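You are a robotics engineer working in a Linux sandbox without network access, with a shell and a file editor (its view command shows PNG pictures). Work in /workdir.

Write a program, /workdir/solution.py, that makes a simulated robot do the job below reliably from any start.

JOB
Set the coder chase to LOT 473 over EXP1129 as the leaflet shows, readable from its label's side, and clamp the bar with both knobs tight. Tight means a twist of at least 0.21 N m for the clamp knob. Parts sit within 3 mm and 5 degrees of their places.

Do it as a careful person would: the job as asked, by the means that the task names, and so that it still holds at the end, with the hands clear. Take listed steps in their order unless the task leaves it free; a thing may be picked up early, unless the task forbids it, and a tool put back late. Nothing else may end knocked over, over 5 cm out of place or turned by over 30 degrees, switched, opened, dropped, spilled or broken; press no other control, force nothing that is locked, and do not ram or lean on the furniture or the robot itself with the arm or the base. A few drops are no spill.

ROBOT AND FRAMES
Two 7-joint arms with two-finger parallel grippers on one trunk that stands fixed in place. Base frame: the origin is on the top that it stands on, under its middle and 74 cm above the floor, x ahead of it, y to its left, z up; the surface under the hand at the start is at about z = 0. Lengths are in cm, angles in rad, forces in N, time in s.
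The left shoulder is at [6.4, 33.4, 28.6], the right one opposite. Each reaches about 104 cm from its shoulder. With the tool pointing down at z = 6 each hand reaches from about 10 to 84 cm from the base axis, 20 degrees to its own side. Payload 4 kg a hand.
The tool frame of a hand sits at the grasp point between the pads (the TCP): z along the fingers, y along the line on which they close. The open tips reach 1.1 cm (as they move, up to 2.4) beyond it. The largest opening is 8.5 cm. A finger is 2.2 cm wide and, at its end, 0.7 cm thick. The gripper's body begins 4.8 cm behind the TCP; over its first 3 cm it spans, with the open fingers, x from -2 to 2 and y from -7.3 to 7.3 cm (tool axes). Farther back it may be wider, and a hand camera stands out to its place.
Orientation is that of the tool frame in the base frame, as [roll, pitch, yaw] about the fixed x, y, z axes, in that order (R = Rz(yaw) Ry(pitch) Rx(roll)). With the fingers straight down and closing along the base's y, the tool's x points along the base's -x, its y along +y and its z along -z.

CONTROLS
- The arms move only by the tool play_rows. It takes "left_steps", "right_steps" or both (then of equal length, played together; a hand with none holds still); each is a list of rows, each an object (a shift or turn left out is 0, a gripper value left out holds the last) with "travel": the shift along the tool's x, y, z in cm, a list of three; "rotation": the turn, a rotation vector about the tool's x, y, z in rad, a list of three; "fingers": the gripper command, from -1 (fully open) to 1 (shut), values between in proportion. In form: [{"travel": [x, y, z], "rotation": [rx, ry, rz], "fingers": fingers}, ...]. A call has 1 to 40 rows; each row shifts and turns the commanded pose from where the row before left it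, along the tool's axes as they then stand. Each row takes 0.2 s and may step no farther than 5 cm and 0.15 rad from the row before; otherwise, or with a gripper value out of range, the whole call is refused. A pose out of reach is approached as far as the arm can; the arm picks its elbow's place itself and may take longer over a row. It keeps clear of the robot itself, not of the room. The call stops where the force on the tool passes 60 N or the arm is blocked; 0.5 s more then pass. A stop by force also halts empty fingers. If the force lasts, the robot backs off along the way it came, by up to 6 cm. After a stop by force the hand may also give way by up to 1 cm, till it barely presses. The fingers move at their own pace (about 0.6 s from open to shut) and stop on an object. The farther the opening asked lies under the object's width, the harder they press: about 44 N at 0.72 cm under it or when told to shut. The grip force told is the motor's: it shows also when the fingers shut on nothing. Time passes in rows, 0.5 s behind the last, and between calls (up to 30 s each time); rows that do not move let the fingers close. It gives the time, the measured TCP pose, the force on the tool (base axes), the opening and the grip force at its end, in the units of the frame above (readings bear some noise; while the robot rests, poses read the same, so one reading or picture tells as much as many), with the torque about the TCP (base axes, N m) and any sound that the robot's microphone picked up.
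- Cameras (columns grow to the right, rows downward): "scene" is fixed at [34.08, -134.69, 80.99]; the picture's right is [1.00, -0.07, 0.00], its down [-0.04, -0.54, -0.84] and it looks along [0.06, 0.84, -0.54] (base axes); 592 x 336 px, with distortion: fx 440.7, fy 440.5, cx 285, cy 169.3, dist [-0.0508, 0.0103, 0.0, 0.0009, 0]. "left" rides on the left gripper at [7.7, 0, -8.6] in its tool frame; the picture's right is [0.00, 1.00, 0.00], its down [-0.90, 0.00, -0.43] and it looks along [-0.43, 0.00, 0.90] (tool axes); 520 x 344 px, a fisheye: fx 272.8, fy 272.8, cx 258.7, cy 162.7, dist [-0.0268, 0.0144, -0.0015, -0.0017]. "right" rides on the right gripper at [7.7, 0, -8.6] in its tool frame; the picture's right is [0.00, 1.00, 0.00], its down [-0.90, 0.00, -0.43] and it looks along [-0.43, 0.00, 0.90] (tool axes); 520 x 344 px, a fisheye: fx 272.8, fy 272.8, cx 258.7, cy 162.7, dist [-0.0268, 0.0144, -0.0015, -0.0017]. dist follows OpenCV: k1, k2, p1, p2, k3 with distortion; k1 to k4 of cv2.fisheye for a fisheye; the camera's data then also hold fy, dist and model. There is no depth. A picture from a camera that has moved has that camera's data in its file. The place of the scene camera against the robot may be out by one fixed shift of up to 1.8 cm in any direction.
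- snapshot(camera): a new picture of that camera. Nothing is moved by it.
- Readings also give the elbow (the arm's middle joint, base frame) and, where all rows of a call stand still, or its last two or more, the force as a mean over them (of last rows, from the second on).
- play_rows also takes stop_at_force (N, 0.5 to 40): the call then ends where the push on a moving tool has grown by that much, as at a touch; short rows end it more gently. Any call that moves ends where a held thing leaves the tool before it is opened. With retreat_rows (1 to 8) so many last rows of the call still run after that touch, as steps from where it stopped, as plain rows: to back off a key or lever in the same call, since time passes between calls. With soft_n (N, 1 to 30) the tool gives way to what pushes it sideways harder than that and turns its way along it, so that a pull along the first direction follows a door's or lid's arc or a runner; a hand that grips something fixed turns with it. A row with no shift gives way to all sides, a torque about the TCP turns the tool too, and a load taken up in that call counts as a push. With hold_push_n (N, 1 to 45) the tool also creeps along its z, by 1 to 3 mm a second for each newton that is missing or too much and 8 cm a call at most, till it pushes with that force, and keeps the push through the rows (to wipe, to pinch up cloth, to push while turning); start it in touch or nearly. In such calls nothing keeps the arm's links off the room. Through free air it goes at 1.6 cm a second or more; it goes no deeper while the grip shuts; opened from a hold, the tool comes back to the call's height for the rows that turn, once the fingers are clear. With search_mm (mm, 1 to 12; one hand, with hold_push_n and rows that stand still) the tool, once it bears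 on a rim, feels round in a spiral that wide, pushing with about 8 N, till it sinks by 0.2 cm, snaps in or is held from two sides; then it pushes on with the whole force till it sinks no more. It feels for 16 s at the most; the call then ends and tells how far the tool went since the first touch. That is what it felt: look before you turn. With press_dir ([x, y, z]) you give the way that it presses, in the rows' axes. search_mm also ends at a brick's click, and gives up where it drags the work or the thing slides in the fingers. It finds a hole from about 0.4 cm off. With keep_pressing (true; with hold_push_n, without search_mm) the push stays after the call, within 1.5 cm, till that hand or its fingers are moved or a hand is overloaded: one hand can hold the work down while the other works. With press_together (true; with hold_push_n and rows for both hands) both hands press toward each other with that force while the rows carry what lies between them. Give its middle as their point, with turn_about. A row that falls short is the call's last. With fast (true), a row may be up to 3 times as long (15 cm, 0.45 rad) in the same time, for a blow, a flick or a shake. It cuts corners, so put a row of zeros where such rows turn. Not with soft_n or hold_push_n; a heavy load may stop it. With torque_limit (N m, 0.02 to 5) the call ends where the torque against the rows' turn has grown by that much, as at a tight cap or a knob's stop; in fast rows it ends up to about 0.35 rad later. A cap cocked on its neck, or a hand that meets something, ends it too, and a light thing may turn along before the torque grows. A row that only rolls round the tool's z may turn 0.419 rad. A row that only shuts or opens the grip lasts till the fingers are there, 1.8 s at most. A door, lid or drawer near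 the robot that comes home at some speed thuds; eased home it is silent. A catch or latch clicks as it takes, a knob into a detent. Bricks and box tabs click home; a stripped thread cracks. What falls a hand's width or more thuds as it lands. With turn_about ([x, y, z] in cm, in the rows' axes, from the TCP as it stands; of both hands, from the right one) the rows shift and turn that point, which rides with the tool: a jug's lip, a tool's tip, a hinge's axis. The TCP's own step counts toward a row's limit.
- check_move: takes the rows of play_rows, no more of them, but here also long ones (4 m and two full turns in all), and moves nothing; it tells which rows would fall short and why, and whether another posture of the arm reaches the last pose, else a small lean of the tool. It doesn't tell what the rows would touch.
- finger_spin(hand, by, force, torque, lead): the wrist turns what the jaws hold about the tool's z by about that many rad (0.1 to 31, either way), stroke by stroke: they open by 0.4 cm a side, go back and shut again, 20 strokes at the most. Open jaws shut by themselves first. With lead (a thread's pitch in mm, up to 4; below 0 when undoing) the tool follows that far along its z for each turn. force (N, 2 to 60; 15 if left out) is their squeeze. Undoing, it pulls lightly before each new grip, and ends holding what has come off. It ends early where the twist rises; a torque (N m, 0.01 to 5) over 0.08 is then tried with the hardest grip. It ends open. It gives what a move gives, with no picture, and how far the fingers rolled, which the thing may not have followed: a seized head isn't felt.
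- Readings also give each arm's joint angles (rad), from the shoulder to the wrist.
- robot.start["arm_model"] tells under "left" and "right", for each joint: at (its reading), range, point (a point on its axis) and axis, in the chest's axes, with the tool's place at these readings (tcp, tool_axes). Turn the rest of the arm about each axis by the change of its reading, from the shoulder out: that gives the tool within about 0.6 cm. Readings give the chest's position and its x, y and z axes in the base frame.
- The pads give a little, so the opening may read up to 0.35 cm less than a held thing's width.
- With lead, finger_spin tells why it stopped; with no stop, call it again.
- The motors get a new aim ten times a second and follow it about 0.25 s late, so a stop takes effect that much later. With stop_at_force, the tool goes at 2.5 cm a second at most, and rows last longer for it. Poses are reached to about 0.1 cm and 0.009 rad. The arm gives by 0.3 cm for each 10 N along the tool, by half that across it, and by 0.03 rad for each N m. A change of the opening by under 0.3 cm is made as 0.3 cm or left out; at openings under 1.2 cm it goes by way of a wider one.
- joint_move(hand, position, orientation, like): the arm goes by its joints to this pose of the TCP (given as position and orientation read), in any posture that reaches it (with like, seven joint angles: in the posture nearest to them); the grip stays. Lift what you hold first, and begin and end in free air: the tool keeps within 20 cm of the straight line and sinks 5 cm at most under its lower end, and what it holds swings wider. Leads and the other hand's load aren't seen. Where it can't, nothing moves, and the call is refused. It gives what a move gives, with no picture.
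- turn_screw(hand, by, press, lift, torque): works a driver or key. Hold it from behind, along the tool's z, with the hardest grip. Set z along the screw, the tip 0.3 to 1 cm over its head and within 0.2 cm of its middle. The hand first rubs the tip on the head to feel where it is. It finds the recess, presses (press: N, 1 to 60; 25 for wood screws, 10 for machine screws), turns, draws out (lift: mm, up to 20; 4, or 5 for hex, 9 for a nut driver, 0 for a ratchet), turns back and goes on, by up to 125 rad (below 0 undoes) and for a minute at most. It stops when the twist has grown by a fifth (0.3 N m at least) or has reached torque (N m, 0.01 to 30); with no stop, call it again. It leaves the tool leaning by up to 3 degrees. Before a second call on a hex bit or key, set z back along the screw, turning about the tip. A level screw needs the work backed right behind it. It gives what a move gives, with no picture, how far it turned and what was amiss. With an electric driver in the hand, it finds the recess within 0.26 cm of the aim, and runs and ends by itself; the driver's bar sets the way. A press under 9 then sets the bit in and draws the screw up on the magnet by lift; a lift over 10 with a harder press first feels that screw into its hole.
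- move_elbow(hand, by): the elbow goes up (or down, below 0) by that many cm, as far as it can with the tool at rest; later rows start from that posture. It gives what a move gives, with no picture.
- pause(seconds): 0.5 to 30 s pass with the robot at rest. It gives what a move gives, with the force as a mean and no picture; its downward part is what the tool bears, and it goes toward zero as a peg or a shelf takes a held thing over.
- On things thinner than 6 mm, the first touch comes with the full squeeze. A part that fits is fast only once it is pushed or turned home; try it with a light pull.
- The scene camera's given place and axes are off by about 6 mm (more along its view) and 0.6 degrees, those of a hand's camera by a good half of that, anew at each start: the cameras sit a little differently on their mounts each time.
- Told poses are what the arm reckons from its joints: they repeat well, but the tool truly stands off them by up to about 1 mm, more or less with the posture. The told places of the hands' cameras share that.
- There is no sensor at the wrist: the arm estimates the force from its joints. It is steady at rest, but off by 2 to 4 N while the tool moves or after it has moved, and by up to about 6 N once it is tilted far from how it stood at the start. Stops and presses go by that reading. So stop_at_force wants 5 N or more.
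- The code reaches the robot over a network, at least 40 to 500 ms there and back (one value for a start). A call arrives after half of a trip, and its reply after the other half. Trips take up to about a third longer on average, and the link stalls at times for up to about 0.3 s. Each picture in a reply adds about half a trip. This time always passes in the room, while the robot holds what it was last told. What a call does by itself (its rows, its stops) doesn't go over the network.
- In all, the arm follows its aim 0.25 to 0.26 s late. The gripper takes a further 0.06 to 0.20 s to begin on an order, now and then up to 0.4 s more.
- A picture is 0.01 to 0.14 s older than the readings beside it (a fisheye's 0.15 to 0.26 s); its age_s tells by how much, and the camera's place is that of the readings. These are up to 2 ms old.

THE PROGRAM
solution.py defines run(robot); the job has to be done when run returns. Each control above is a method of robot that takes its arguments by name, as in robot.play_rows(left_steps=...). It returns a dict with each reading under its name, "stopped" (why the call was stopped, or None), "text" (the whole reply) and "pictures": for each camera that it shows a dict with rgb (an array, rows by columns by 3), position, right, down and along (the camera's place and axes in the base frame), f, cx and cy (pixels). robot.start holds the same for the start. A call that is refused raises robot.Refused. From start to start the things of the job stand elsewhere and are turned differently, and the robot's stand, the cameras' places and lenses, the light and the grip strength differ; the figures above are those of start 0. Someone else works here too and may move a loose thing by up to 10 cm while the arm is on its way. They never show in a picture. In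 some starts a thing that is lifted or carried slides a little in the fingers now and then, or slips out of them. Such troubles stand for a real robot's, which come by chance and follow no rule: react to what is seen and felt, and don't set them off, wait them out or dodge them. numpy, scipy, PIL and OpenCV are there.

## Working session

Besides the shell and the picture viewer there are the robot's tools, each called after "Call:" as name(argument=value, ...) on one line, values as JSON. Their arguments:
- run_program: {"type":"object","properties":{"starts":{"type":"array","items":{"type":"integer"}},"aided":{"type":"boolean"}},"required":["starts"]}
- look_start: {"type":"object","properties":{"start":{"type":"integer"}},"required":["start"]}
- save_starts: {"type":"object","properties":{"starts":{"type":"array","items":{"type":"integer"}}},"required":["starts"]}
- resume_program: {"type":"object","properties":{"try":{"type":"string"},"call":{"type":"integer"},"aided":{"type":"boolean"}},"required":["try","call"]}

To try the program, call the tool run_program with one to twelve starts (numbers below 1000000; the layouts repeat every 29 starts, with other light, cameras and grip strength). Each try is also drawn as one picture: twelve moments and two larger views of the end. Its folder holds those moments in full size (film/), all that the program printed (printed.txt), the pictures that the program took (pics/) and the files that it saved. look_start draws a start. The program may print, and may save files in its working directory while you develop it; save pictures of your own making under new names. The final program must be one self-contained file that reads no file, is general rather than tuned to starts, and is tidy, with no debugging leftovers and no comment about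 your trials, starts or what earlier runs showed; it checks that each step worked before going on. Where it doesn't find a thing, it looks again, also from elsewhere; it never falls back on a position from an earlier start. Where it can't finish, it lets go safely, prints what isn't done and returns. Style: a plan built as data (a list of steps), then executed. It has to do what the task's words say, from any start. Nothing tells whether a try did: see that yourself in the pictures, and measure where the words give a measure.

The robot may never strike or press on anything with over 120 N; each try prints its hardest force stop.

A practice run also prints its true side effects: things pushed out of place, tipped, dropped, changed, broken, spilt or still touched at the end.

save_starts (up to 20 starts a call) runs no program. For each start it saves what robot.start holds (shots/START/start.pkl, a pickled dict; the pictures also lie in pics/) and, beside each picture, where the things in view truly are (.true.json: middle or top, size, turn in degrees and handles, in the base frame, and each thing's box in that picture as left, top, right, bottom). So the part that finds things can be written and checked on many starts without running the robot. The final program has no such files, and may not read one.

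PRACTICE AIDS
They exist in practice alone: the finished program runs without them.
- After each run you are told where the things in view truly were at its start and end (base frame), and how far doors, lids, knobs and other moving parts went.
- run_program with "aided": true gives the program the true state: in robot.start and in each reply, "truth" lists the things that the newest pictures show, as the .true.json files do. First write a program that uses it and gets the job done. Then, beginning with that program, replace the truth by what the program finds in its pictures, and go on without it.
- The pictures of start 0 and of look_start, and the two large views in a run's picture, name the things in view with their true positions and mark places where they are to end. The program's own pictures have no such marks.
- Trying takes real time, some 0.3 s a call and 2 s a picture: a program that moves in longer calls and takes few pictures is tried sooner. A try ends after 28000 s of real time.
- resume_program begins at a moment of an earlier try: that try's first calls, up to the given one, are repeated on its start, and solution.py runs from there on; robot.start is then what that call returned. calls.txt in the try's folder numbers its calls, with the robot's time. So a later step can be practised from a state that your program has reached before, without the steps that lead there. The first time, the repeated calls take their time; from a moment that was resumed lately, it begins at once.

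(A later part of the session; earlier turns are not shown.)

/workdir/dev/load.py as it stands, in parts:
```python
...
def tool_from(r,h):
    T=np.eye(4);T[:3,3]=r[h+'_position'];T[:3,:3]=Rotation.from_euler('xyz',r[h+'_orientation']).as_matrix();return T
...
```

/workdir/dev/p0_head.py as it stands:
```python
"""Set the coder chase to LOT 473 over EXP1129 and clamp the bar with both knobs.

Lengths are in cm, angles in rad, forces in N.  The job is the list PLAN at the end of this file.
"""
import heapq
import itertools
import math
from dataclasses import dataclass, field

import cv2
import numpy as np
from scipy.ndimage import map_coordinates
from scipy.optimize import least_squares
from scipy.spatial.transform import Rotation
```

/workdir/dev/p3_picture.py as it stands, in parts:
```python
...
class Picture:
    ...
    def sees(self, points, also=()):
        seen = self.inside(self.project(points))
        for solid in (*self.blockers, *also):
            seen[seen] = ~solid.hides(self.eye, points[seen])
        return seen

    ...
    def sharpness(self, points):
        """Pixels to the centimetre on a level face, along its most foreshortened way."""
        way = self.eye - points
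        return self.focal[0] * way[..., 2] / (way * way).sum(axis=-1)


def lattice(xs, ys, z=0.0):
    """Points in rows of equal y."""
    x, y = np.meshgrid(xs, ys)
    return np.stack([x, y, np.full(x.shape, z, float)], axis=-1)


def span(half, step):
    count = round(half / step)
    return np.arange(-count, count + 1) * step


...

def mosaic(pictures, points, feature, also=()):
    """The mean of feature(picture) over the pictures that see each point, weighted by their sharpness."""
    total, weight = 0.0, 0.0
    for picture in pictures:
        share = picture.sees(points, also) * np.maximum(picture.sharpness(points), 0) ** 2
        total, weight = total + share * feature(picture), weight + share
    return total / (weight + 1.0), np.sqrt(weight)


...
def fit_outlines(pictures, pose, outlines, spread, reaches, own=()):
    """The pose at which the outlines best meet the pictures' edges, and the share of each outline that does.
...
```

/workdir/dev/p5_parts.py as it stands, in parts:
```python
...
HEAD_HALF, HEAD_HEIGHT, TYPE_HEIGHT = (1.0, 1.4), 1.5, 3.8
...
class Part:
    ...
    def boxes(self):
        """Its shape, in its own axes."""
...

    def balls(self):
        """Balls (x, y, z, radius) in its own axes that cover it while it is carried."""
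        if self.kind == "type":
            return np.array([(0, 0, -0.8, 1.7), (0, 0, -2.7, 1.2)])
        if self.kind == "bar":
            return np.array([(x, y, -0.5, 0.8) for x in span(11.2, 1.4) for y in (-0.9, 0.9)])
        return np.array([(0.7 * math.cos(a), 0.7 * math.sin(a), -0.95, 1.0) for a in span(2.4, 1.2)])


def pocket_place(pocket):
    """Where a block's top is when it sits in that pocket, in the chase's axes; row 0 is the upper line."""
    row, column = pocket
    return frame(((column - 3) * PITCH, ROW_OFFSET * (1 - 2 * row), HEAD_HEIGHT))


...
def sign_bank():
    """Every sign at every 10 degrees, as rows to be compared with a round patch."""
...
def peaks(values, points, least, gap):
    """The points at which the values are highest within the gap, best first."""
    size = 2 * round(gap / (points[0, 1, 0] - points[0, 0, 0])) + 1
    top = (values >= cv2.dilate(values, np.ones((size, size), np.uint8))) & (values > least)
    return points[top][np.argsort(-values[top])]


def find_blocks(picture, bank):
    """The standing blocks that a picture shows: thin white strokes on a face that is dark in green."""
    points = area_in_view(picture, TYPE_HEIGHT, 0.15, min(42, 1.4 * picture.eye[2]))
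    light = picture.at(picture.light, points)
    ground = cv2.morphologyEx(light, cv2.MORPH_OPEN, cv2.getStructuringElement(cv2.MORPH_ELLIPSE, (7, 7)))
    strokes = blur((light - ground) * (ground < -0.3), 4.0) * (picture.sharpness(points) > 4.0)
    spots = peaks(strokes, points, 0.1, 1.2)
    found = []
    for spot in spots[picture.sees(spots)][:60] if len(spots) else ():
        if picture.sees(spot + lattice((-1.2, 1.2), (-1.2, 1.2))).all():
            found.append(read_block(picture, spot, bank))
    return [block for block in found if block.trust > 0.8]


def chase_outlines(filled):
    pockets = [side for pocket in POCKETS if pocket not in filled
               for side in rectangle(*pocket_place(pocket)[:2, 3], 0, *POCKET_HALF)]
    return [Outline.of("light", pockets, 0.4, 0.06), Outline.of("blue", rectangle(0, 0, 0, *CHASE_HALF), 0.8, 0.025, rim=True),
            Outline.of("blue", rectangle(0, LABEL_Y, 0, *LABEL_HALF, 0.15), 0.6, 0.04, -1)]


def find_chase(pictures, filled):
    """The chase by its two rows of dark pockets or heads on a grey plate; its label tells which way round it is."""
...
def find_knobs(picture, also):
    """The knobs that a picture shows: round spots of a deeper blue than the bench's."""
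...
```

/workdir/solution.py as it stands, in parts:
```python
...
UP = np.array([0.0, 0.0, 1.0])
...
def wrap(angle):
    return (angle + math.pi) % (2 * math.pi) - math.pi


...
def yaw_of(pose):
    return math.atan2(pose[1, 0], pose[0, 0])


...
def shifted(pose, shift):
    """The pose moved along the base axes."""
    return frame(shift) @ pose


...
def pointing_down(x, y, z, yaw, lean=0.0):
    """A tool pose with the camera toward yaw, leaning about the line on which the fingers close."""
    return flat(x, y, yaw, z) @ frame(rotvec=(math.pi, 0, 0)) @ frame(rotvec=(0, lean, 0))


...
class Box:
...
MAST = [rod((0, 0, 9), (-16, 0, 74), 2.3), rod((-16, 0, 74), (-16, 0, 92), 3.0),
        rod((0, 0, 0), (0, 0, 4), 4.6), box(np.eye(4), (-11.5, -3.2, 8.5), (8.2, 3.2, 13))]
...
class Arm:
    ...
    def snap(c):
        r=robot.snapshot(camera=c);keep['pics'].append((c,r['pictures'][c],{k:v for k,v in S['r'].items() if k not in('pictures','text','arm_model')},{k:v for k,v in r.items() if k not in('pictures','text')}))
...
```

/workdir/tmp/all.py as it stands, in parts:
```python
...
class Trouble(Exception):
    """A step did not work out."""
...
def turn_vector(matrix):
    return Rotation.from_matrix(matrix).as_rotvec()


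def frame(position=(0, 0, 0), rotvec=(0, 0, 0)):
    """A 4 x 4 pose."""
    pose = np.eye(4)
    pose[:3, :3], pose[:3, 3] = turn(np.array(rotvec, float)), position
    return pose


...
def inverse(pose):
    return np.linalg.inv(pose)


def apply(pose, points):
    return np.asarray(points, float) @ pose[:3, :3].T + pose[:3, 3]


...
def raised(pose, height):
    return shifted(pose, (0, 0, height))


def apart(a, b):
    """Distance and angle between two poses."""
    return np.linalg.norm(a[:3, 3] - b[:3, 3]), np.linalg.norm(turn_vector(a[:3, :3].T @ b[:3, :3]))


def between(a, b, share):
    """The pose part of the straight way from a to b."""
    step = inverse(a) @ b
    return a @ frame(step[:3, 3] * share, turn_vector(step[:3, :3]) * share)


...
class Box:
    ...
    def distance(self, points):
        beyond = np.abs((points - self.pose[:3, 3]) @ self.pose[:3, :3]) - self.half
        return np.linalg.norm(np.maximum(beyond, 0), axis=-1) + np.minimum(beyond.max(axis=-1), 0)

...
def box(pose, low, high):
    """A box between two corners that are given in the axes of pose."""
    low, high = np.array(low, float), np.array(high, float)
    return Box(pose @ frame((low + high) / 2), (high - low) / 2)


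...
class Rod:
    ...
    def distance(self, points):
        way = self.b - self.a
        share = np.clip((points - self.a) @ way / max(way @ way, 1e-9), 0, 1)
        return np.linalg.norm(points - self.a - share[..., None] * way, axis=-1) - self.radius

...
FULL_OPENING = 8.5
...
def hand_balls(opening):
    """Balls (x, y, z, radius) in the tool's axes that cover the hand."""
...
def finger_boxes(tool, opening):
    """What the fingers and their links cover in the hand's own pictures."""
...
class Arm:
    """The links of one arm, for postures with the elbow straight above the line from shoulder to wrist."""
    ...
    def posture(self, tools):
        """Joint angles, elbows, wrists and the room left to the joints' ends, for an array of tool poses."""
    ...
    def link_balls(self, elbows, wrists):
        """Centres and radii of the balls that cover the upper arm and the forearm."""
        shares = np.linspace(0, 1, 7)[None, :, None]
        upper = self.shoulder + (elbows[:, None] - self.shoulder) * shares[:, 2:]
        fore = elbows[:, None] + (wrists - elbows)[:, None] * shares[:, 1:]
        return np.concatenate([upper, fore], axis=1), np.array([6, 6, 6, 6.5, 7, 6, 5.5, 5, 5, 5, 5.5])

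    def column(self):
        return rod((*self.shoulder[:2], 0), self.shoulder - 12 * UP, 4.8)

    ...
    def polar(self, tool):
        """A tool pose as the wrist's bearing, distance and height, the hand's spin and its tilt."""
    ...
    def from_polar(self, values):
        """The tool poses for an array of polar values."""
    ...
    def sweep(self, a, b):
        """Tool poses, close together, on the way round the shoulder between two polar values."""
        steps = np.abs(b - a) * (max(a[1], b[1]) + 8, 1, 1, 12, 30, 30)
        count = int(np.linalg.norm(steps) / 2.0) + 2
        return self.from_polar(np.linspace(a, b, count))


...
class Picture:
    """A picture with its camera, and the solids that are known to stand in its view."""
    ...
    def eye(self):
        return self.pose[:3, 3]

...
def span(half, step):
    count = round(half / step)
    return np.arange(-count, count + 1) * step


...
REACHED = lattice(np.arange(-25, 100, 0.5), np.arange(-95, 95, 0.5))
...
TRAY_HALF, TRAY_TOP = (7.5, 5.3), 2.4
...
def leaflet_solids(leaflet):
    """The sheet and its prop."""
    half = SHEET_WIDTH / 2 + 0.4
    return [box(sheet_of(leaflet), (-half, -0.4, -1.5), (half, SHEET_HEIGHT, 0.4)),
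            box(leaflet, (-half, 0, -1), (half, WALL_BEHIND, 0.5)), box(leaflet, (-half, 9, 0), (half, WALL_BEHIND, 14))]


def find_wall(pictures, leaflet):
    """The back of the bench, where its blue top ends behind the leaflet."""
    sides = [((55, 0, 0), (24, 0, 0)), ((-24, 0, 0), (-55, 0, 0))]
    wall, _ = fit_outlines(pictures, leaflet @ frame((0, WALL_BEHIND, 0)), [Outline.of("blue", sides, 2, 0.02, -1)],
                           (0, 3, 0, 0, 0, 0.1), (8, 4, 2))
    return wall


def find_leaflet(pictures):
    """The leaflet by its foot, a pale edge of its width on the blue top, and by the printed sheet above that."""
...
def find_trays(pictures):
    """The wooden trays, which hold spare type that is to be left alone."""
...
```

```bash
cd /workdir; cat > dev/p6_hand.py <<'E'
# ---------------------------------------------------------------- moving a hand

TRAVEL_FLOOR, HOVER = 7.4, 8.0
NO_BALLS = np.zeros((0, 4))


def finger_command(opening):
    return float(np.clip(1 - 2 * opening / FULL_OPENING, -1, 1))


def rows_along(start, tools, pace):
    """Rows from the start through poses that lie close together; pace is the share of the longest allowed step."""
    def size(a, b):
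        return max(np.divide(apart(a, b), (4.6, 0.14))) / pace

    rows, at = [], start
    for tool, later in zip(tools, [*tools[1:], None]):
        if later is None or size(at, later) > 1:
            count = math.ceil(size(at, tool) + 1e-9)
            stops = [at] + [between(at, tool, (i + 1) / count) for i in range(count)]
            rows += [{"travel": step[:3, 3].tolist(), "rotation": turn_vector(step[:3, :3]).tolist()}
                     for step in (inverse(a) @ b for a, b in zip(stops, stops[1:]))]
            at = tool
    return rows


def way_out(tool, rise=0.0):
    """Poses from a grip up to where the hand may travel: straight up by rise, then back along the fingers."""
    back = (HOVER - rise) / max(-tool[2, 2], 0.5)
    return np.array([raised(tool, z) for z in np.arange(0, rise, 0.75)]
                    + [raised(tool, rise) @ frame((0, 0, -z)) for z in np.linspace(0, back, 9)])


class Hand:
    """One arm with its gripper, its camera and the part that it holds."""

    def __init__(self, cell, name):
        self.cell, self.name, self.robot = cell, name, cell.robot
        self.arm = Arm(name, cell.robot.start)
        camera = Picture(cell.robot.start["pictures"][name], [])
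        self.camera = inverse(self.tool) @ camera.told
        self.mount, self.calibrated = np.eye(4), False
        self.tint, self.last_picture = None, camera
        self.rest = None
        self.load, self.held_at = None, None

    def reading(self, key):
        return np.array(self.cell.readings[f"{self.name}_{key}"], float)

    @property
    def other(self):
        return next(hand for hand in self.cell.hands if hand is not self)

    @property
    def tool(self):
        return frame(self.reading("position"), Rotation.from_euler("xyz", self.reading("orientation")).as_rotvec())

    @property
    def opening(self):
        return float(self.reading("gripper_width"))

    def solids(self, tool=None):
        """The arm and hand as they stand, or as they would with the tool at that pose."""
        elbow = self.reading("elbow") if tool is None else self.arm.posture(tool[None])[1][0]
        tool = self.tool if tool is None else tool
        return self.arm.solids(tool, elbow) + [box(tool, (-2.2, -7.3, -10), (2.2, 7.3, 2)),
                                               box(tool, (-6.5, -5, -19), (10, 5, -8))]

    def blockers(self, tool, opening):
        """What hides things from the hand's own camera."""
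        return [*self.cell.fixtures, self.arm.column(), self.other.arm.column(), *finger_boxes(tool, opening)]

    def slack(self, tools, opening, load=NO_BALLS, among=None, other=None):
        """How much room each tool pose has to spare; below zero it is too close to something or out of reach.

        A travelling hand stays above all that is low.  One that works among low solids keeps clear of each.
        Unless its solids are given, the other arm is taken to rest.
        """
        _, elbows, wrists, joint_room = self.arm.posture(tools)
        balls = np.vstack([hand_balls(opening), load])
        centres = tools[:, None, :3, 3] + balls[:, :3] @ tools[:, :3, :3].transpose(0, 2, 1)
        links, link_radii = self.arm.link_balls(elbows, wrists)
        own = len(balls) - len(load)
        margin = 1.0 if among is None else 0.0
        gaps = [20 * joint_room, (self.arm.column().distance(centres) - balls[:, 3]).min(axis=1) - 1 - margin]
        other = self.other.solids(self.other.rest) if other is None else other
        for solid, keep in [(s, 0.8) for s in self.cell.fixtures] + [(s, 2.0) for s in other]:
            gaps.append((solid.distance(centres) - balls[:, 3]).min(axis=1) - keep - margin)
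            gaps.append((solid.distance(links) - link_radii).min(axis=1) - keep - 1.0)
        if among is None:
            gaps.append((centres[..., 2] - balls[:, 3]).min(axis=1) - TRAVEL_FLOOR)
        else:
            gaps.append((centres[:, :own, 2] - balls[:own, 3]).min(axis=1) - 0.1)
            gaps += [(solid.distance(centres) - balls[:, 3]).min(axis=1) - 0.25 for solid in among]
        return np.min(gaps, axis=0)

    def load_balls(self):
        return NO_BALLS if self.load is None else self.load.balls(self.held_at)

    def route(self, goal):
        """A short way to the goal through free air, as tool poses; the hand swings round its shoulder."""
        other, load = self.other.solids(), self.load_balls()

        def slack(tools):
            return self.slack(tools, self.opening, load, other=other)

        ends = np.array([self.arm.polar(self.tool), self.arm.polar(goal)])
        least = min(slack(np.array([self.tool, goal])).min(), 0) - 0.15
        if slack(self.arm.sweep(*ends)).min() > least:
            return self.arm.sweep(*ends)
        dice = np.random.default_rng(0)
        near = ends[dice.integers(0, 2, (300, 6)), np.arange(6)]
        near += dice.normal(0, 1, near.shape) * (0.3, 8, 8, 0.8, 0.1, 0.1) * dice.random((300, 1)) + (0, 0, 4, 0, 0, 0)
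        far = dice.uniform((-2.2, 24, 18, -2.8, 0, 0), (2.2, 60, 42, 2.8, 0, 0), (150, 6))
        nodes = np.vstack([near, far])
        nodes = np.vstack([ends, nodes[(slack(self.arm.from_polar(nodes)) > 0.3) & (np.abs(nodes[:, 3]) < 3)]])
        costs = np.linalg.norm((nodes[:, None] - nodes) * (50, 1, 1, 25, 30, 30), axis=-1)
        queue, done, tests = [(costs[0, n] + costs[n, 1], costs[0, n], n, [0]) for n in range(2, len(nodes))], {0}, 0
        heapq.heapify(queue)
        while queue and tests < 1500:
            _, cost, node, path = heapq.heappop(queue)
            if node in done:
                continue
            tests += 1
            if slack(self.arm.sweep(nodes[path[-1]], nodes[node])).min() <= least:
                continue
            path = path + [node]
            if node == 1:
                return np.concatenate([self.arm.sweep(nodes[a], nodes[b]) for a, b in zip(path, path[1:])])
            done.add(node)
            for n in set(range(1, len(nodes))) - done:
                total = cost + costs[node, n] + 5
                heapq.heappush(queue, (total + 2 * costs[n, 1], total, n, path))
        raise Trouble(f"no free way for the {self.name} hand")

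    def call(self, control, **arguments):
        try:
            self.cell.readings = reply = getattr(self.robot, control)(**arguments)
        except self.robot.Refused as refusal:
            raise Trouble(f"{control} was refused: {refusal}") from refusal
        if self.load is not None:
            self.load.pose = self.tool @ self.held_at
        return reply

    def play(self, rows, **options):
        return self.call("play_rows", **{f"{self.name}_steps": rows}, **options)

    def follow(self, tools, pace=1.0, opening=None):
        """Moves through poses in free air, after the robot has confirmed that it reaches them."""
        tools = list(tools)
        while tools:
            count = len(tools)
            while len(rows_along(self.tool, tools[:count], pace)) > 38:
                count = count * 3 // 4
            rows, tools = rows_along(self.tool, tools[:count], pace) + [{}], tools[count:]
            verdict = self.robot.check_move(**{f"{self.name}_steps": rows})["text"]
            if "fall short" in verdict:
                raise Trouble(verdict)
            if opening is not None:
                rows[0]["fingers"] = finger_command(opening)
            stopped = self.play(rows)["stopped"]
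            if stopped:
                raise Trouble(f"the {self.name} hand was stopped: {stopped}")

    def travel(self, goal):
        """Goes to a pose above the parts, with the other arm out of the way."""
        if self.rest is not goal:
            self.other.withdraw()
        self.follow(self.route(goal))
        if np.linalg.norm(self.arm.posture(goal[None])[1][0] - self.reading("elbow")) > 7:
            self.call("move_elbow", hand=self.name, by=15)

    def withdraw(self):
        if max(np.divide(apart(self.tool, self.rest), (2, 0.2))) > 1:
            self.travel(self.rest)

    def set_fingers(self, opening):
        self.play([{"fingers": finger_command(opening)}])

    def picture(self):
        data = self.robot.snapshot(camera=self.name)["pictures"][self.name]
        blockers = self.blockers(self.tool, self.opening) + self.other.solids() + self.solids()[1:4]
        self.last_picture = picture = Picture(data, blockers, self.tint)
        picture.pose = picture.told @ self.mount
        picture.tool = picture.told @ inverse(self.camera)
        return picture

    def preview(self, tool, opening):
        """A stand-in for the picture from that pose, to tell what it would show."""
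        picture = copy.copy(self.last_picture)
        picture.pose, picture.blockers = tool @ self.camera, self.blockers(tool, opening)
        return picture


E
python3 - <<'E'
import re
p='/workdir/dev/p0_head.py';s=open(p).read();s=s.replace('import heapq','import copy\nimport heapq');open(p,'w').write(s)
p='/workdir/dev/p5_parts.py';s=open(p).read()
a=s.index('    def balls(self):');b=s.index('def pocket_place')
s=s[:a]+'''    def balls(self, pose):
        """Balls (x, y, z, radius) that cover it while it is carried at that pose."""
        if self.kind == "type":
            balls = np.array([(0, y, -0.8, 1.25) for y in (-0.55, 0.55)] + [(0, 0, -2.7, 1.1)])
        elif self.kind == "bar":
            balls = np.array([(x, y, -0.4, 0.75) for x in span(11.2, 1.4) for y in (-0.85, 0.85)])
        else:
            balls = np.array([(0.7 * math.cos(a), 0.7 * math.sin(a), -0.95, 0.95) for a in span(2.4, 1.2)])
        return np.c_[apply(pose, balls[:, :3]), balls[:, 3]]


'''+s[b:]
open(p,'w').write(s)
E
python3 -c "
import cv2,numpy as np
f=lambda n:cv2.resize(cv2.imread(n),(900,560),interpolation=cv2.INTER_CUBIC)
cv2.imwrite('/workdir/tmp/a.png',np.hstack([f('/workdir/shots/24/pics/000_scene.png'),f('/workdir/shots/24/pics/000_right.png')]))"
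```

```text
(no output)
```

View /workdir/tmp/a.png

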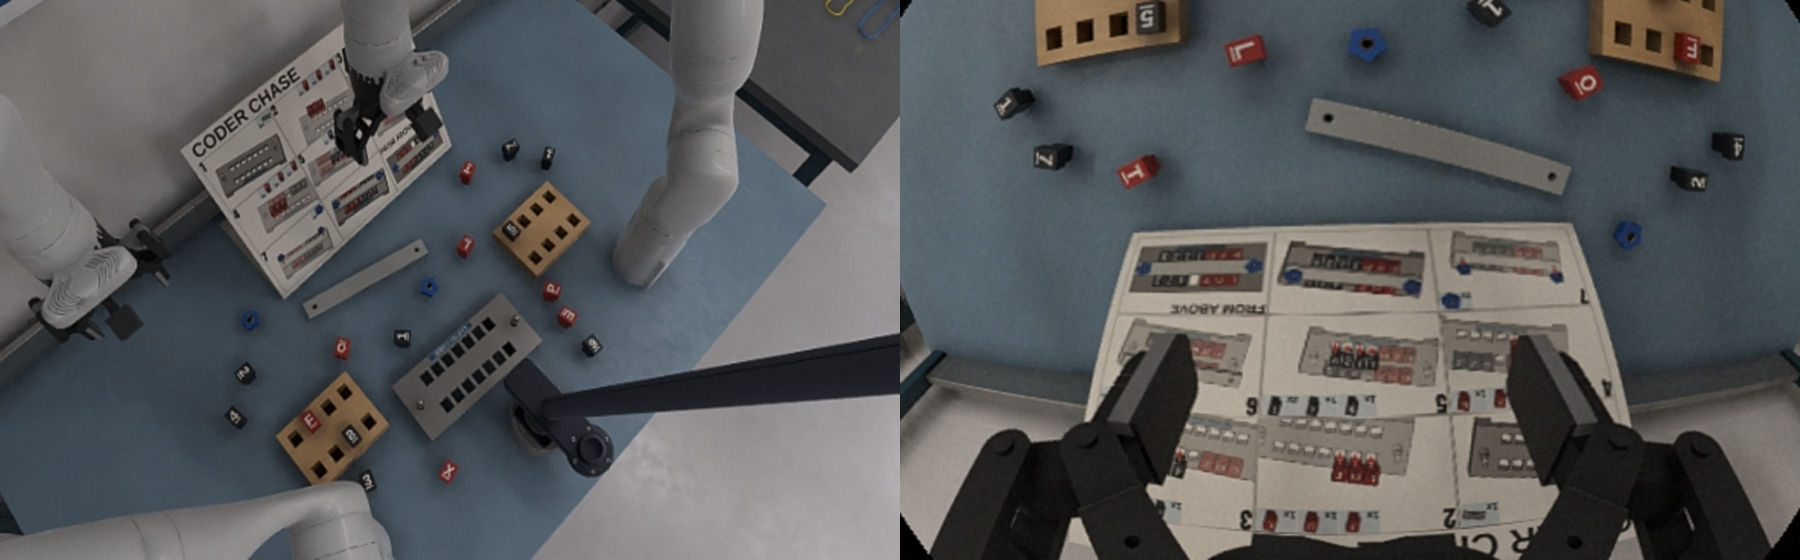

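```bash
cd /workdir; cat > dev/p7_cell.py <<'E'
# ---------------------------------------------------------------- knowing where things are

NEEDED = collections.Counter([*"LOT473EXP1129", "knob", "knob"])
READABLE = 6.5


def aimed(spot, yaw, lean, distance, camera):
    """The tool pose that shows the spot above the fingers, at that distance from the camera."""
    tool = pointing_down(0, 0, 0, yaw, lean)
    return shifted(tool, spot - apply(tool @ camera, np.array([0, -0.15, 0.99]) * distance))


class Cell:
    """The robot and what it knows of the bench."""

    def __init__(self, robot):
        self.robot, self.readings = robot, robot.start
        self.fixtures, self.trays, self.parts, self.pictures = list(MAST), [], [], []
        self.leaflet, self.chase, self.top = None, None, None
        self.filled = {}
        self.bank = sign_bank()
        self.hands = [Hand(self, name) for name in ("left", "right")]

    def loose(self):
        return [p for p in self.parts if not p.placed and p is not self.chase
                and all(p is not hand.load for hand in self.hands)]

    def low_solids(self, near, without=(), reach=26):
        """The solids of the trays and parts round a pose."""
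        solids = self.trays + [solid for part in self.parts if part not in without for solid in part.solids()]
        return [solid for solid in solids if solid.distance(near[:3, 3]) < reach]

    def scene_picture(self, data):
        return Picture(data, self.fixtures + [solid for hand in self.hands for solid in hand.solids()])

    def look_round(self):
        """Both hands draw in, rise and turn; that shows the leaflet, the wall, the trays and the bench's top."""
        pictures = [self.scene_picture(self.robot.start["pictures"]["scene"])]
        for hand in self.hands:
            here = hand.arm.polar(hand.tool)
            hand.follow(hand.arm.sweep(here, np.array([here[0], 33, 38, np.clip(here[3], -2.7, 2.7), 0, 0])))
        pictures.append(self.scene_picture(self.robot.snapshot(camera="scene")["pictures"]["scene"]))
        for hand in self.hands:
            own = [hand.picture()]
            step = np.array([0, 0, 0, -math.copysign(1.9, hand.arm.polar(hand.tool)[3]), 0, 0])
            for _ in range(2):
                here = hand.arm.polar(hand.tool)
                hand.follow(hand.arm.sweep(here, here + step))
                own.append(hand.picture())
            hand.tint = np.median([picture.tint for picture in own])
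            pictures += own
        self.leaflet, score = find_leaflet(pictures)
        if score < 0.1:
            raise Trouble("the leaflet is not in sight")
        for picture in pictures:
            picture.blockers += leaflet_solids(self.leaflet)
        wall = find_wall(pictures, self.leaflet)
        self.fixtures = MAST + leaflet_solids(self.leaflet) + [box(wall, (-200, 0, -10), (200, 50, 200))]
        self.trays = [box(tray, (-TRAY_HALF[0] - 0.5, -TRAY_HALF[1] - 0.5, 0), (TRAY_HALF[0] + 0.5, TRAY_HALF[1] + 0.5, 4))
                      for tray in find_trays(pictures)]
        self.top = mosaic(pictures, REACHED, lambda p: bench_shows(p, REACHED))[0] > 0.5
        self.pictures = pictures
        self.choose_rests()

    def choose_rests(self):
        """Each arm rests drawn in and turned away from the parts, as far as the wall lets it."""
        middle = apply(self.leaflet, (0, -22, 0))
        for hand in self.hands:
            hand.rest = hand.tool
        for hand in self.hands:
            side = np.sign(hand.arm.shoulder[1])
            tools = hand.arm.from_polar(np.array([(side * bearing, 29, 36, spin, 0, 0) for spin in (0, -1.5, 1.5)
                                                  for bearing in np.arange(-1.2, 2.5, 0.15)]))
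            worth = np.minimum(np.linalg.norm(tools[:, :3, 3] - middle, axis=1), 75)
            worth += np.minimum(np.linalg.norm(tools[:, :3, 3] - hand.other.arm.shoulder, axis=1), 90)
            worth -= 3 * np.array([apart(tool, hand.tool)[1] for tool in tools])
            hand.rest = tools[np.argmax(np.where(hand.slack(tools, FULL_OPENING) > 3, worth, -np.inf))]

    def view(self, targets, weights, spots, distance, hands=None, avoid=()):
        """Takes a picture from where a hand sees most of the targets sharply; avoid lists yaws already used."""
        sharp = 0.7 * self.hands[0].last_picture.focal[0] / distance
        options = []
        for hand in hands or self.hands:
            views = list(itertools.product(spots, np.arange(0, 2 * math.pi, math.pi / 8), (0.0, 0.3, 0.7, -0.35)))
            tools = np.array([aimed(*view, distance, hand.camera) for view in views])
            free = hand.slack(tools, hand.opening, hand.load_balls()) > 0.5
            here = hand.arm.polar(hand.tool)
            for (_, yaw, lean), tool in zip(itertools.compress(views, free), tools[free]):
                picture = hand.preview(tool, hand.opening)
                gain = weights @ (picture.sees(targets) * np.clip(picture.sharpness(targets) / sharp, 0, 1) ** 4)
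                effort = np.linalg.norm((hand.arm.polar(tool) - here) * (40, 1, 1, 25, 0, 0)) + 150 * abs(lean - 0.1)
                fresh = min([abs(wrap(yaw - used)) for used in avoid] + [2.0]) / 2
                options.append((gain * fresh / (1 + effort / 400), hand, tool))
        for worth, hand, tool in sorted(options, key=lambda option: -option[0])[:12]:
            with contextlib.suppress(Trouble):
                if worth > 0:
                    hand.travel(tool)
                    return hand.picture()
        raise Trouble("no camera gets a view")

    def take_in(self, picture, round_spot=None):
        """Notes the blocks and knobs that a picture shows, and forgets those where it shows the bare bench."""
        fixed = self.trays + (self.chase.solids() if self.chase else [])
        for part in self.loose():
            body = apply(part.pose, part.body())
            if (picture.sharpness(body).min() > 5 and picture.sees(body, fixed).all()
                    and bench_shows(picture, body).mean() > 0.8):
                self.parts.remove(part)
        for seen in find_blocks(picture, self.bank, round_spot) + find_knobs(picture, fixed):
            others = fixed + [s for part in self.parts if part not in self.loose() for s in part.solids()]
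            if any(solid.distance(seen.pose[:3, 3] - 1.4 * UP) < 0.3 for solid in others):
                continue
            same = [p for p in self.loose() if p.kind == seen.kind and apart(p.pose, seen.pose)[0] < 1.9]
            if not same:
                self.parts.append(seen)
            elif seen.trust > same[0].trust:
                same[0].pose, same[0].sign, same[0].trust = seen.pose, seen.sign, seen.trust

    def lacking(self):
        return NEEDED - collections.Counter(part.sign or part.kind for part in self.parts)

    def search(self, found, near=None):
        """Looks over the bench from close by, from a spot outward, until found() holds."""
        points = apply(self.leaflet, lattice(span(57, 3), np.arange(-57, 12, 3), TYPE_HEIGHT)).reshape(-1, 3)
        points = points[np.all([solid.distance(points) > 1 for solid in self.fixtures + self.trays], axis=0)]
        centre = apply(self.leaflet, (0, -20, 0)) if near is None else near[:3, 3]
        away = np.linalg.norm(points - centre, axis=1)
        weights = 1 / (1 + (away / (40 if near is None else 12)) ** 4)
        on_top = cv2.morphologyEx(self.top.astype(np.uint8), cv2.MORPH_CLOSE, np.ones((41, 41), np.uint8))
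        weights *= 0.05 + on_top[lattice_index(REACHED, points)]
        crowd = np.exp(-(np.linalg.norm(points[:, None] - points, axis=-1) / 10) ** 2)
        for _ in range(24):
            if found():
                return True
            spots = points[np.argsort(-crowd @ weights)[[0, 6]]]
            try:
                picture = self.view(points, weights, spots, 30)
            except Trouble:
                weights *= 1 - crowd[np.argmax(crowd @ weights)]
                continue
            self.pictures = self.pictures[-20:] + [picture]
            self.take_in(picture)
            weights *= np.where(picture.sees(points) & (picture.sharpness(points) > READABLE), 0.03, 1.0)
        return found()

    def fit_chase(self, pictures, spread, reaches):
        """Corrects the chase's pose, and that of what is set in it; tells whether the pictures bear it out."""
        own = [Box(inverse(self.chase.pose) @ s.pose, s.half) for p in self.parts if p.placed for s in p.solids()]
        pose, met = fit_outlines(pictures, self.chase.pose, chase_outlines(self.filled), spread, reaches,
                                 own + self.chase.boxes()[1:])
        self.move_chase(pose)
        return met

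    def move_chase(self, pose):
        for part in self.parts:
            if part.placed:
                part.pose = pose @ inverse(self.chase.pose) @ part.pose
        self.chase.pose = pose

    def calibrate(self, hand):
        """Finds how the hand's camera truly sits on its mount, from pictures of the chase from all round."""
        targets = apply(self.chase.pose, lattice(span(12, 2), span(5, 2.5))).reshape(-1, 3)
        pictures = []
        for x, distance in ((-4, 27), (4, 27), (0, 21), (0, 24)):
            used = [yaw_of(picture.tool) for picture in pictures]
            pictures.append(self.view(targets, np.ones(len(targets)), apply(self.chase.pose, [(x, 0, 0)]), distance,
                                      [hand], used))
        return pictures


E
python3 - <<'E'
p='/workdir/dev/p0_head.py';s=open(p).read();s=s.replace('import copy\n','import collections\nimport contextlib\nimport copy\n');open(p,'w').write(s)
p='/workdir/dev/p3_picture.py';s=open(p).read()
s=s.replace('''def span(half, step):''','''def lattice_index(points, spots):
    """Rows and columns of the lattice points nearest to the spots."""
    index = np.round((spots - points[0, 0])[..., 1::-1] / (points[0, 1, 0] - points[0, 0, 0])).astype(int)
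    return tuple(np.clip(index, 0, np.array(points.shape[:2]) - 1).T)


def span(half, step):''')
s=s.replace('''def mosaic(''','''def bench_shows(picture, points):
    """Whether the picture has the bench's colour at each point."""
    return (np.abs(picture.at(picture.blue, points)) < 0.12) & (picture.at(picture.light, points) > -0.7)


def mosaic(''')
open(p,'w').write(s)
p='/workdir/dev/p5_parts.py';s=open(p).read()
s=s.replace('''    def balls(self, pose):''','''    def body(self):
        """Points well inside it, in its own axes."""
        first = self.boxes()[0]
        return apply(first.pose, lattice(span(0.6, 0.3), span(0.6, 0.3)).reshape(-1, 3) * first.half)

    def balls(self, pose):''')
s=s.replace('''def find_blocks(picture, bank):''','''def find_blocks(picture, bank, round_spot=None):''')
s=s.replace("spots = peaks(strokes, points, 0.1, 1.2)","spots = peaks(strokes, points, 0.05, 1.2)")
open(p,'w').write(s)
E
cat > dev/ex4.py <<'E'
import pickle,time
def run(robot):
    keep=[];snap=robot.snapshot
    class R:
        def __getattr__(s,k): return getattr(robot,k)
        def snapshot(s,camera):
            r=snap(camera=camera);keep.append((camera,r['pictures'][camera],{k:v for k,v in cell.readings.items() if k not in('pictures','text','arm_model')}));return r
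    cell=Cell(R());marks={}
    try:
        cell.look_round();marks['round']=len(keep)
        pose,sc,bl=find_chase(cell.pictures,[]);cell.chase=Part('chase',pose);cell.parts.append(cell.chase)
        ok=cell.search(lambda:not cell.lacking());marks['search']=len(keep)
        print(ok,dict(cell.lacking()),marks,cell.readings['time'])
        for h in cell.hands: cell.calibrate(h)
        h=cell.hands[1];out=[]
        for d in ((3,0,0),(0,0,3),(0,.05,0),(0,.05,0),(.02,0,0)):
            a=h.tool;h.play([{'travel':list(d)}]);b=h.tool;h.play([{},{}]);c=h.tool
            out.append((np.round((inverse(a)@b)[:3,3],2).tolist(),np.round((inverse(a)@c)[:3,3],2).tolist()))
        for d in (.14,.003,.003,-.003):
            a=h.tool;h.play([{'rotation':[0,0,d]}]);b=h.tool;h.play([{},{}]);c=h.tool
            out.append((np.round(turn_vector((inverse(a)@b)[:3,:3]),4).tolist(),np.round(turn_vector((inverse(a)@c)[:3,:3]),4).tolist()))
        print(out)
    finally:
        pickle.dump({'start':robot.start,'pics':keep,'marks':marks},open('ex3.pkl','wb'))
E
cat > dev/build.sh <<'E'
#!/bin/bash
cd /workdir; cat dev/p[0-9]*.py "$@" > solution.py; python3 -c "import ast;ast.parse(open('solution.py').read())"; wc -l solution.py
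E
chmod +x dev/build.sh; dev/build.sh dev/ex4.py
```

```text
1216 solution.py
```

Call:
run_program(starts=[24])

```text
start 24: the program crashed; ended at 4 s after 7 calls; force stops 0; side effects: none; picture: runs/008_start24/film.png
truly, at the start (base frame, cm): coder chase middle [13.9, 2.6, 3.4], turned 86.0 degrees; letter l type block middle [28.3, -10.7, 1.9], turned 14.0 degrees; letter o type block middle [29.8, 16.4, 1.9], turned 35.0 degrees; letter t type block middle [38.2, -21.0, 1.9], turned 21.0 degrees; four type block middle [33.3, 35.7, 1.9], turned -81.0 degrees; seven type block middle [36.0, -30.2, 1.9], turned -13.0 degrees; three type block middle [12.1, 26.1, 1.9], turned -109.0 degrees; letter e type block middle [7.7, -14.9, 1.9], turned 101.0 degrees; letter x type block middle [4.6, 16.1, 1.9], turned -165.0 degrees; letter p type block middle [12.5, -16.2, 1.9], turned -61.0 degrees; one type block middle [24.3, 7.9, 1.9], turned -45.0 degrees; one type block middle [30.0, -34.3, 1.9], turned 27.0 degrees; two type block middle [37.7, 30.6, 1.9], turned -178.0 degrees; nine type block middle [1.7, -14.4, 1.9], turned -97.0 degrees; clamp bar middle [36.8, 5.4, 0.5], turned 77.0 degrees; clamp knob middle [44.7, 24.9, 1.0], turned -149.0 degrees
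truly, at the end (base frame, cm): coder chase middle [13.9, 2.6, 3.4], turned 86.0 degrees; letter l type block middle [28.3, -10.7, 1.9], turned 14.0 degrees; letter o type block middle [29.8, 16.4, 1.9], turned 35.0 degrees; letter t type block middle [38.2, -21.0, 1.9], turned 21.0 degrees; four type block middle [33.3, 35.7, 1.9], turned -81.0 degrees; seven type block middle [36.0, -30.2, 1.9], turned -13.0 degrees; three type block middle [12.1, 26.1, 1.9], turned -109.0 degrees; letter e type block middle [7.7, -14.9, 1.9], turned 101.0 degrees; letter x type block middle [4.6, 16.1, 1.9], turned -165.0 degrees; letter p type block middle [12.5, -16.2, 1.9], turned -61.0 degrees; one type block middle [24.3, 7.9, 1.9], turned -45.0 degrees; one type block middle [30.0, -34.3, 1.9], turned 27.0 degrees; two type block middle [37.7, 30.6, 1.9], turned -178.0 degrees; nine type block middle [1.7, -14.4, 1.9], turned -97.0 degrees; clamp bar middle [36.8, 5.4, 0.5], turned 77.0 degrees; clamp knob middle [44.7, 24.9, 1.0], turned -149.0 degrees
Traceback (most recent call last):
  File "solution.py", line 1202, in run
    cell.look_round();marks['round']=len(keep)
    ~~~~~~~~~~~~~~~^^
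  File "solution.py", line 1070, in look_round
    hand.follow(hand.arm.sweep(here, here + step))
    ~~~~~~~~~~~^^^^^^^^^^^^^^^^^^^^^^^^^^^^^^^^^^^
  File "solution.py", line 986, in follow
    raise Trouble(verdict)
<run_path>.Trouble: left hand would fall short: row 11, 12, 13, 14, 15, 16, 17, 18, 19, 20, 21, 22, 23, 24, 25 (row 11: joint 6, 7 at its end (1 is at the shoulder); short by 0.1 cm and 0.07 rad; another posture of the arm reaches the last pose)
```

```bash
cd /workdir; wc -l dev/p*.py; cat > tmp/m.py <<'E'
exec(open('/workdir/dev/load.py').read())
for s in list(range(31))+[58]:
    st=pickle.load(open(f'shots/{s}/start.pkl','rb'));arms={h:Arm(h,st) for h in('left','right')}
    for h,a in arms.items():
        T=tool_from(st,h);q=a.posture(T[None])[0][0];r=np.array(st[h+'_joint angles'])
        if np.abs(q-r).max()>0.45 or abs(a.polar(T)[3])>2.9: print(s,h,r,q,a.polar(T))
E
python3 tmp/m.py
```

```text
   18 dev/p0_head.py
  118 dev/p1_geom.py
  122 dev/p2_arm.py
  247 dev/p3_picture.py
   75 dev/p4_room.py
  248 dev/p5_parts.py
  194 dev/p6_hand.py
  170 dev/p7_cell.py
 1192 total
1 left [ 0.26  0.62 -0.47  1.1   0.27  1.48  2.47] [0.49 0.58 0.   1.11 0.   1.45 2.65] [-0.49 54.17 31.53 -2.65  0.    0.  ]
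1 right [-0.67  0.51 -1.32  1.41  0.49  1.59  2.54] [ 0.12  0.23 -0.    1.44 -0.    1.47  3.02] [ 0.12 40.93 37.83  3.02  0.   -0.  ]
2 right [ 0.24  0.21  0.79  1.71 -0.16  1.28 -2.55] [-0.4   0.18 -0.    1.69  0.    1.27 -2.74] [-0.4  37.68 31.96 -2.74 -0.   -0.  ]
3 right [ 0.64  0.29  1.26  1.71 -0.28  1.35 -2.48] [-0.32  0.16 -0.    1.69 -0.    1.29 -2.82] [-0.32 36.98 32.94 -2.82  0.    0.  ]
4 right [ 0.32  0.34  0.88  1.72 -0.28  1.21 -2.5 ] [-0.33  0.27 -0.    1.7  -0.    1.17 -2.81] [-0.33 40.25 28.21 -2.81  0.   -0.  ]
5 right [ 0.13  0.41  0.79  1.51 -0.29  1.34 -2.47] [-0.39  0.35 -0.    1.49  0.    1.3  -2.75] [-0.39 44.8  31.23 -2.75 -0.   -0.  ]
6 right [ 0.29  0.36  0.93  1.55 -0.29  1.38 -2.48] [-0.36  0.28 -0.    1.53  0.    1.33 -2.78] [-0.36 42.18 32.94 -2.78 -0.   -0.  ]
7 right [ 0.5   0.28  1.11  1.55 -0.25  1.47 -2.51] [-0.33  0.19 -0.    1.52  0.    1.43 -2.81] [-0.33 38.99 37.02 -2.81 -0.    0.  ]
8 right [-0.08  0.37  0.65  1.33 -0.22  1.51 -2.43] [-0.5   0.34 -0.    1.32  0.    1.49 -2.64] [-0.5  45.18 37.17 -2.64 -0.   -0.  ]
9 left [-0.06  0.43  0.6   1.4  -0.24  1.39 -2.48] [-0.45  0.4   0.    1.38 -0.    1.36 -2.7 ] [ 0.45 47.04 32.24  2.7  -0.   -0.  ]
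10 right [ 0.28  0.32  0.9   1.55 -0.25  1.4  -2.5 ] [-0.37  0.25 -0.    1.52 -0.    1.37 -2.77] [-0.37 41.27 34.33 -2.77  0.    0.  ]
11 right [ 0.34  0.21  0.93  1.64 -0.17  1.38 -2.54] [-0.4   0.16 -0.    1.61  0.    1.36 -2.74] [-0.4  37.66 35.01 -2.74 -0.   -0.  ]
12 left [-0.2   0.51 -0.74  1.52  0.35  1.25  2.56] [0.27 0.41 0.   1.54 0.   1.2  2.87] [-0.27 45.9  27.17 -2.87  0.    0.  ]
12 right [-0.54  0.58 -1.24  1.49  0.55  1.46  2.44] [ 0.19  0.31 -0.    1.51 -0.    1.32  2.95] [ 0.19 43.12 32.46  2.95  0.   -0.  ]
15 right [-0.01  0.07  0.5   1.69 -0.03  1.39 -2.63] [-0.46  0.07 -0.    1.68  0.    1.39 -2.68] [-0.46 33.99 36.42 -2.68 -0.   -0.  ]
16 left [ 0.28  0.15  0.78  1.7  -0.11  1.34 -2.62] [-0.39  0.14  0.    1.67 -0.    1.33 -2.76] [ 0.39 36.25 34.24  2.76 -0.    0.  ]
17 left [ 0.41  0.64 -0.73  0.92  0.41  1.7   2.16] [ 0.73  0.55  0.    0.94 -0.    1.65  2.41] [-0.73 53.49 38.25 -2.41 -0.   -0.  ]
17 right [ 0.08  0.33  0.74  1.46 -0.22  1.44 -2.48] [-0.44  0.28 -0.    1.44 -0.    1.42 -2.7 ] [-0.44 42.83 35.55 -2.7   0.    0.  ]
19 right [-0.29  0.47  0.52  1.35 -0.23  1.38 -2.33] [-0.61  0.45 -0.    1.34  0.    1.36 -2.53] [-0.61 48.89 31.35 -2.53 -0.   -0.  ]
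21 left [-0.36  0.41  0.46  1.41 -0.18  1.37 -2.32] [-0.66  0.4   0.    1.39 -0.    1.35 -2.48] [ 0.66 46.93 32.02  2.48 -0.    0.  ]
23 right [-0.08  0.42  0.61  1.5  -0.24  1.29 -2.43] [-0.48  0.39 -0.    1.49 -0.    1.27 -2.66] [-0.48 45.85 29.56 -2.66  0.    0.  ]
24 left [ 2.04 -0.74  1.27  1.71  0.71  1.67  2.36] [-0.06  0.11  0.    1.68  0.    1.35 -3.08] [ 0.06 35.44 34.86  3.08  0.   -0.  ]
25 right [-0.12  0.25  0.55  1.59 -0.13  1.34 -2.45] [-0.54  0.24 -0.    1.57 -0.    1.33 -2.6 ] [-0.54 40.48 33.42 -2.6   0.    0.  ]
26 right [-0.25  0.45  0.53  1.38 -0.23  1.37 -2.37] [-0.58  0.43 -0.    1.36 -0.    1.35 -2.57] [-0.58 48.18 31.37 -2.57  0.    0.  ]
27 right [ 0.55  0.24  1.14  1.64 -0.22  1.41 -2.53] [-0.34  0.15 -0.    1.61  0.    1.38 -2.8 ] [-0.34 37.29 35.47 -2.8  -0.   -0.  ]
28 left [-0.22  0.33  0.54  1.36 -0.17  1.5  -2.39] [-0.59  0.31  0.    1.35  0.    1.49 -2.55] [ 0.59 44.11 37.41  2.55  0.    0.  ]
29 left [ 0.4   0.66 -0.78  0.91  0.45  1.71  2.14] [0.73 0.56 0.   0.93 0.   1.65 2.41] [-0.73 53.65 38.24 -2.41  0.    0.  ]
29 right [ 0.68  0.14  1.15  1.63 -0.13  1.45 -2.66] [-0.31  0.1  -0.    1.6  -0.    1.44 -2.84] [-0.31 35.17 37.85 -2.84  0.   -0.  ]
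30 left [ 0.02  0.44 -0.69  1.59  0.29  1.22  2.37] [ 0.5   0.35  0.    1.61 -0.    1.18  2.64] [-0.5  43.64 27.59 -2.64 -0.   -0.  ]
30 right [-0.56  0.45 -0.97  1.69  0.4   1.21  2.64] [ 0.11  0.29 -0.    1.71  0.    1.14  3.03] [ 0.11 40.56 27.18  3.03 -0.    0.  ]
58 left [ 0.38  0.63 -0.76  0.95  0.43  1.69  2.16] [0.71 0.54 0.   0.97 0.   1.64 2.43] [-0.71 52.89 38.27 -2.43  0.    0.  ]
58 right [-0.15  0.5   0.62  1.4  -0.29  1.34 -2.37] [-0.53  0.46 -0.    1.38  0.    1.3  -2.61] [-0.53 48.95 29.47 -2.61 -0.   -0.  ]
```

```bash
cd /workdir; python3 - <<'E'
p='/workdir/dev/p6_hand.py';s=open(p).read()
s=s.replace('''    def solids(self, tool=None):''','''    @property
    def polar(self):
        """The tool's polar values, with the spin counted the way the last joint is wound."""
        values, wound = self.arm.polar(self.tool), -self.arm.signs[6] * self.reading("joint angles")[6]
        values[3] = wound + wrap(values[3] - wound)
        return values

    def solids(self, tool=None):''')
s=s.replace("ends = np.array([self.arm.polar(self.tool), self.arm.polar(goal)])","ends = np.array([self.polar, self.arm.polar(goal)])")
s=s.replace('''    def withdraw(self):''','''    def straighten(self):
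        """Takes up the plain posture with the elbow on top; the tool has to be high in free air."""
        plain = self.arm.posture(self.tool[None])[0][0]
        if np.abs(plain - self.reading("joint angles")).max() > 0.6:
            self.call("joint_move", hand=self.name, position=self.reading("position").tolist(),
                      orientation=self.reading("orientation").tolist(), like=plain.tolist())

    def withdraw(self):''')
open(p,'w').write(s)
p='/workdir/dev/p7_cell.py';s=open(p).read()
a=s.index('''            here = hand.arm.polar(hand.tool)
            hand.follow(hand.arm.sweep(here, np.array([here[0], 33''');b=s.index("            hand.tint = np.median")
s=s[:a]+'''            here = hand.polar
            hand.follow(hand.arm.sweep(here, np.array([here[0], 33, 38, math.copysign(2.1, here[3]), 0, 0])))
            hand.straighten()
        pictures.append(self.scene_picture(self.robot.snapshot(camera="scene")["pictures"]["scene"]))
        for hand in self.hands:
            own, step = [hand.picture()], hand.polar * (0, 0, 0, -1, 0, 0)
            for _ in range(2):
                hand.follow(hand.arm.sweep(hand.polar, hand.polar + step))
                own.append(hand.picture())
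'''+s[b:]
s=s.replace("here = hand.arm.polar(hand.tool)","here = hand.polar")
open(p,'w').write(s)
E
python3 - <<'E'
exec(open('/workdir/dev/load.py').read())
st=pickle.load(open(f'shots/1/start.pkl','rb'))
for h in('left','right'):
    a=Arm(h,st);print(a.signs,-a.signs[6]*st[h+'_joint angles'][6],a.polar(tool_from(st,h))[3])
E
dev/build.sh dev/ex4.py
```

```text
[-1.  1.  1.  1.  1.  1.  1.] -2.471 -2.6500714638456446
[ 1.  1. -1.  1. -1.  1. -1.] 2.539 3.0204495257607444
1229 solution.py
```

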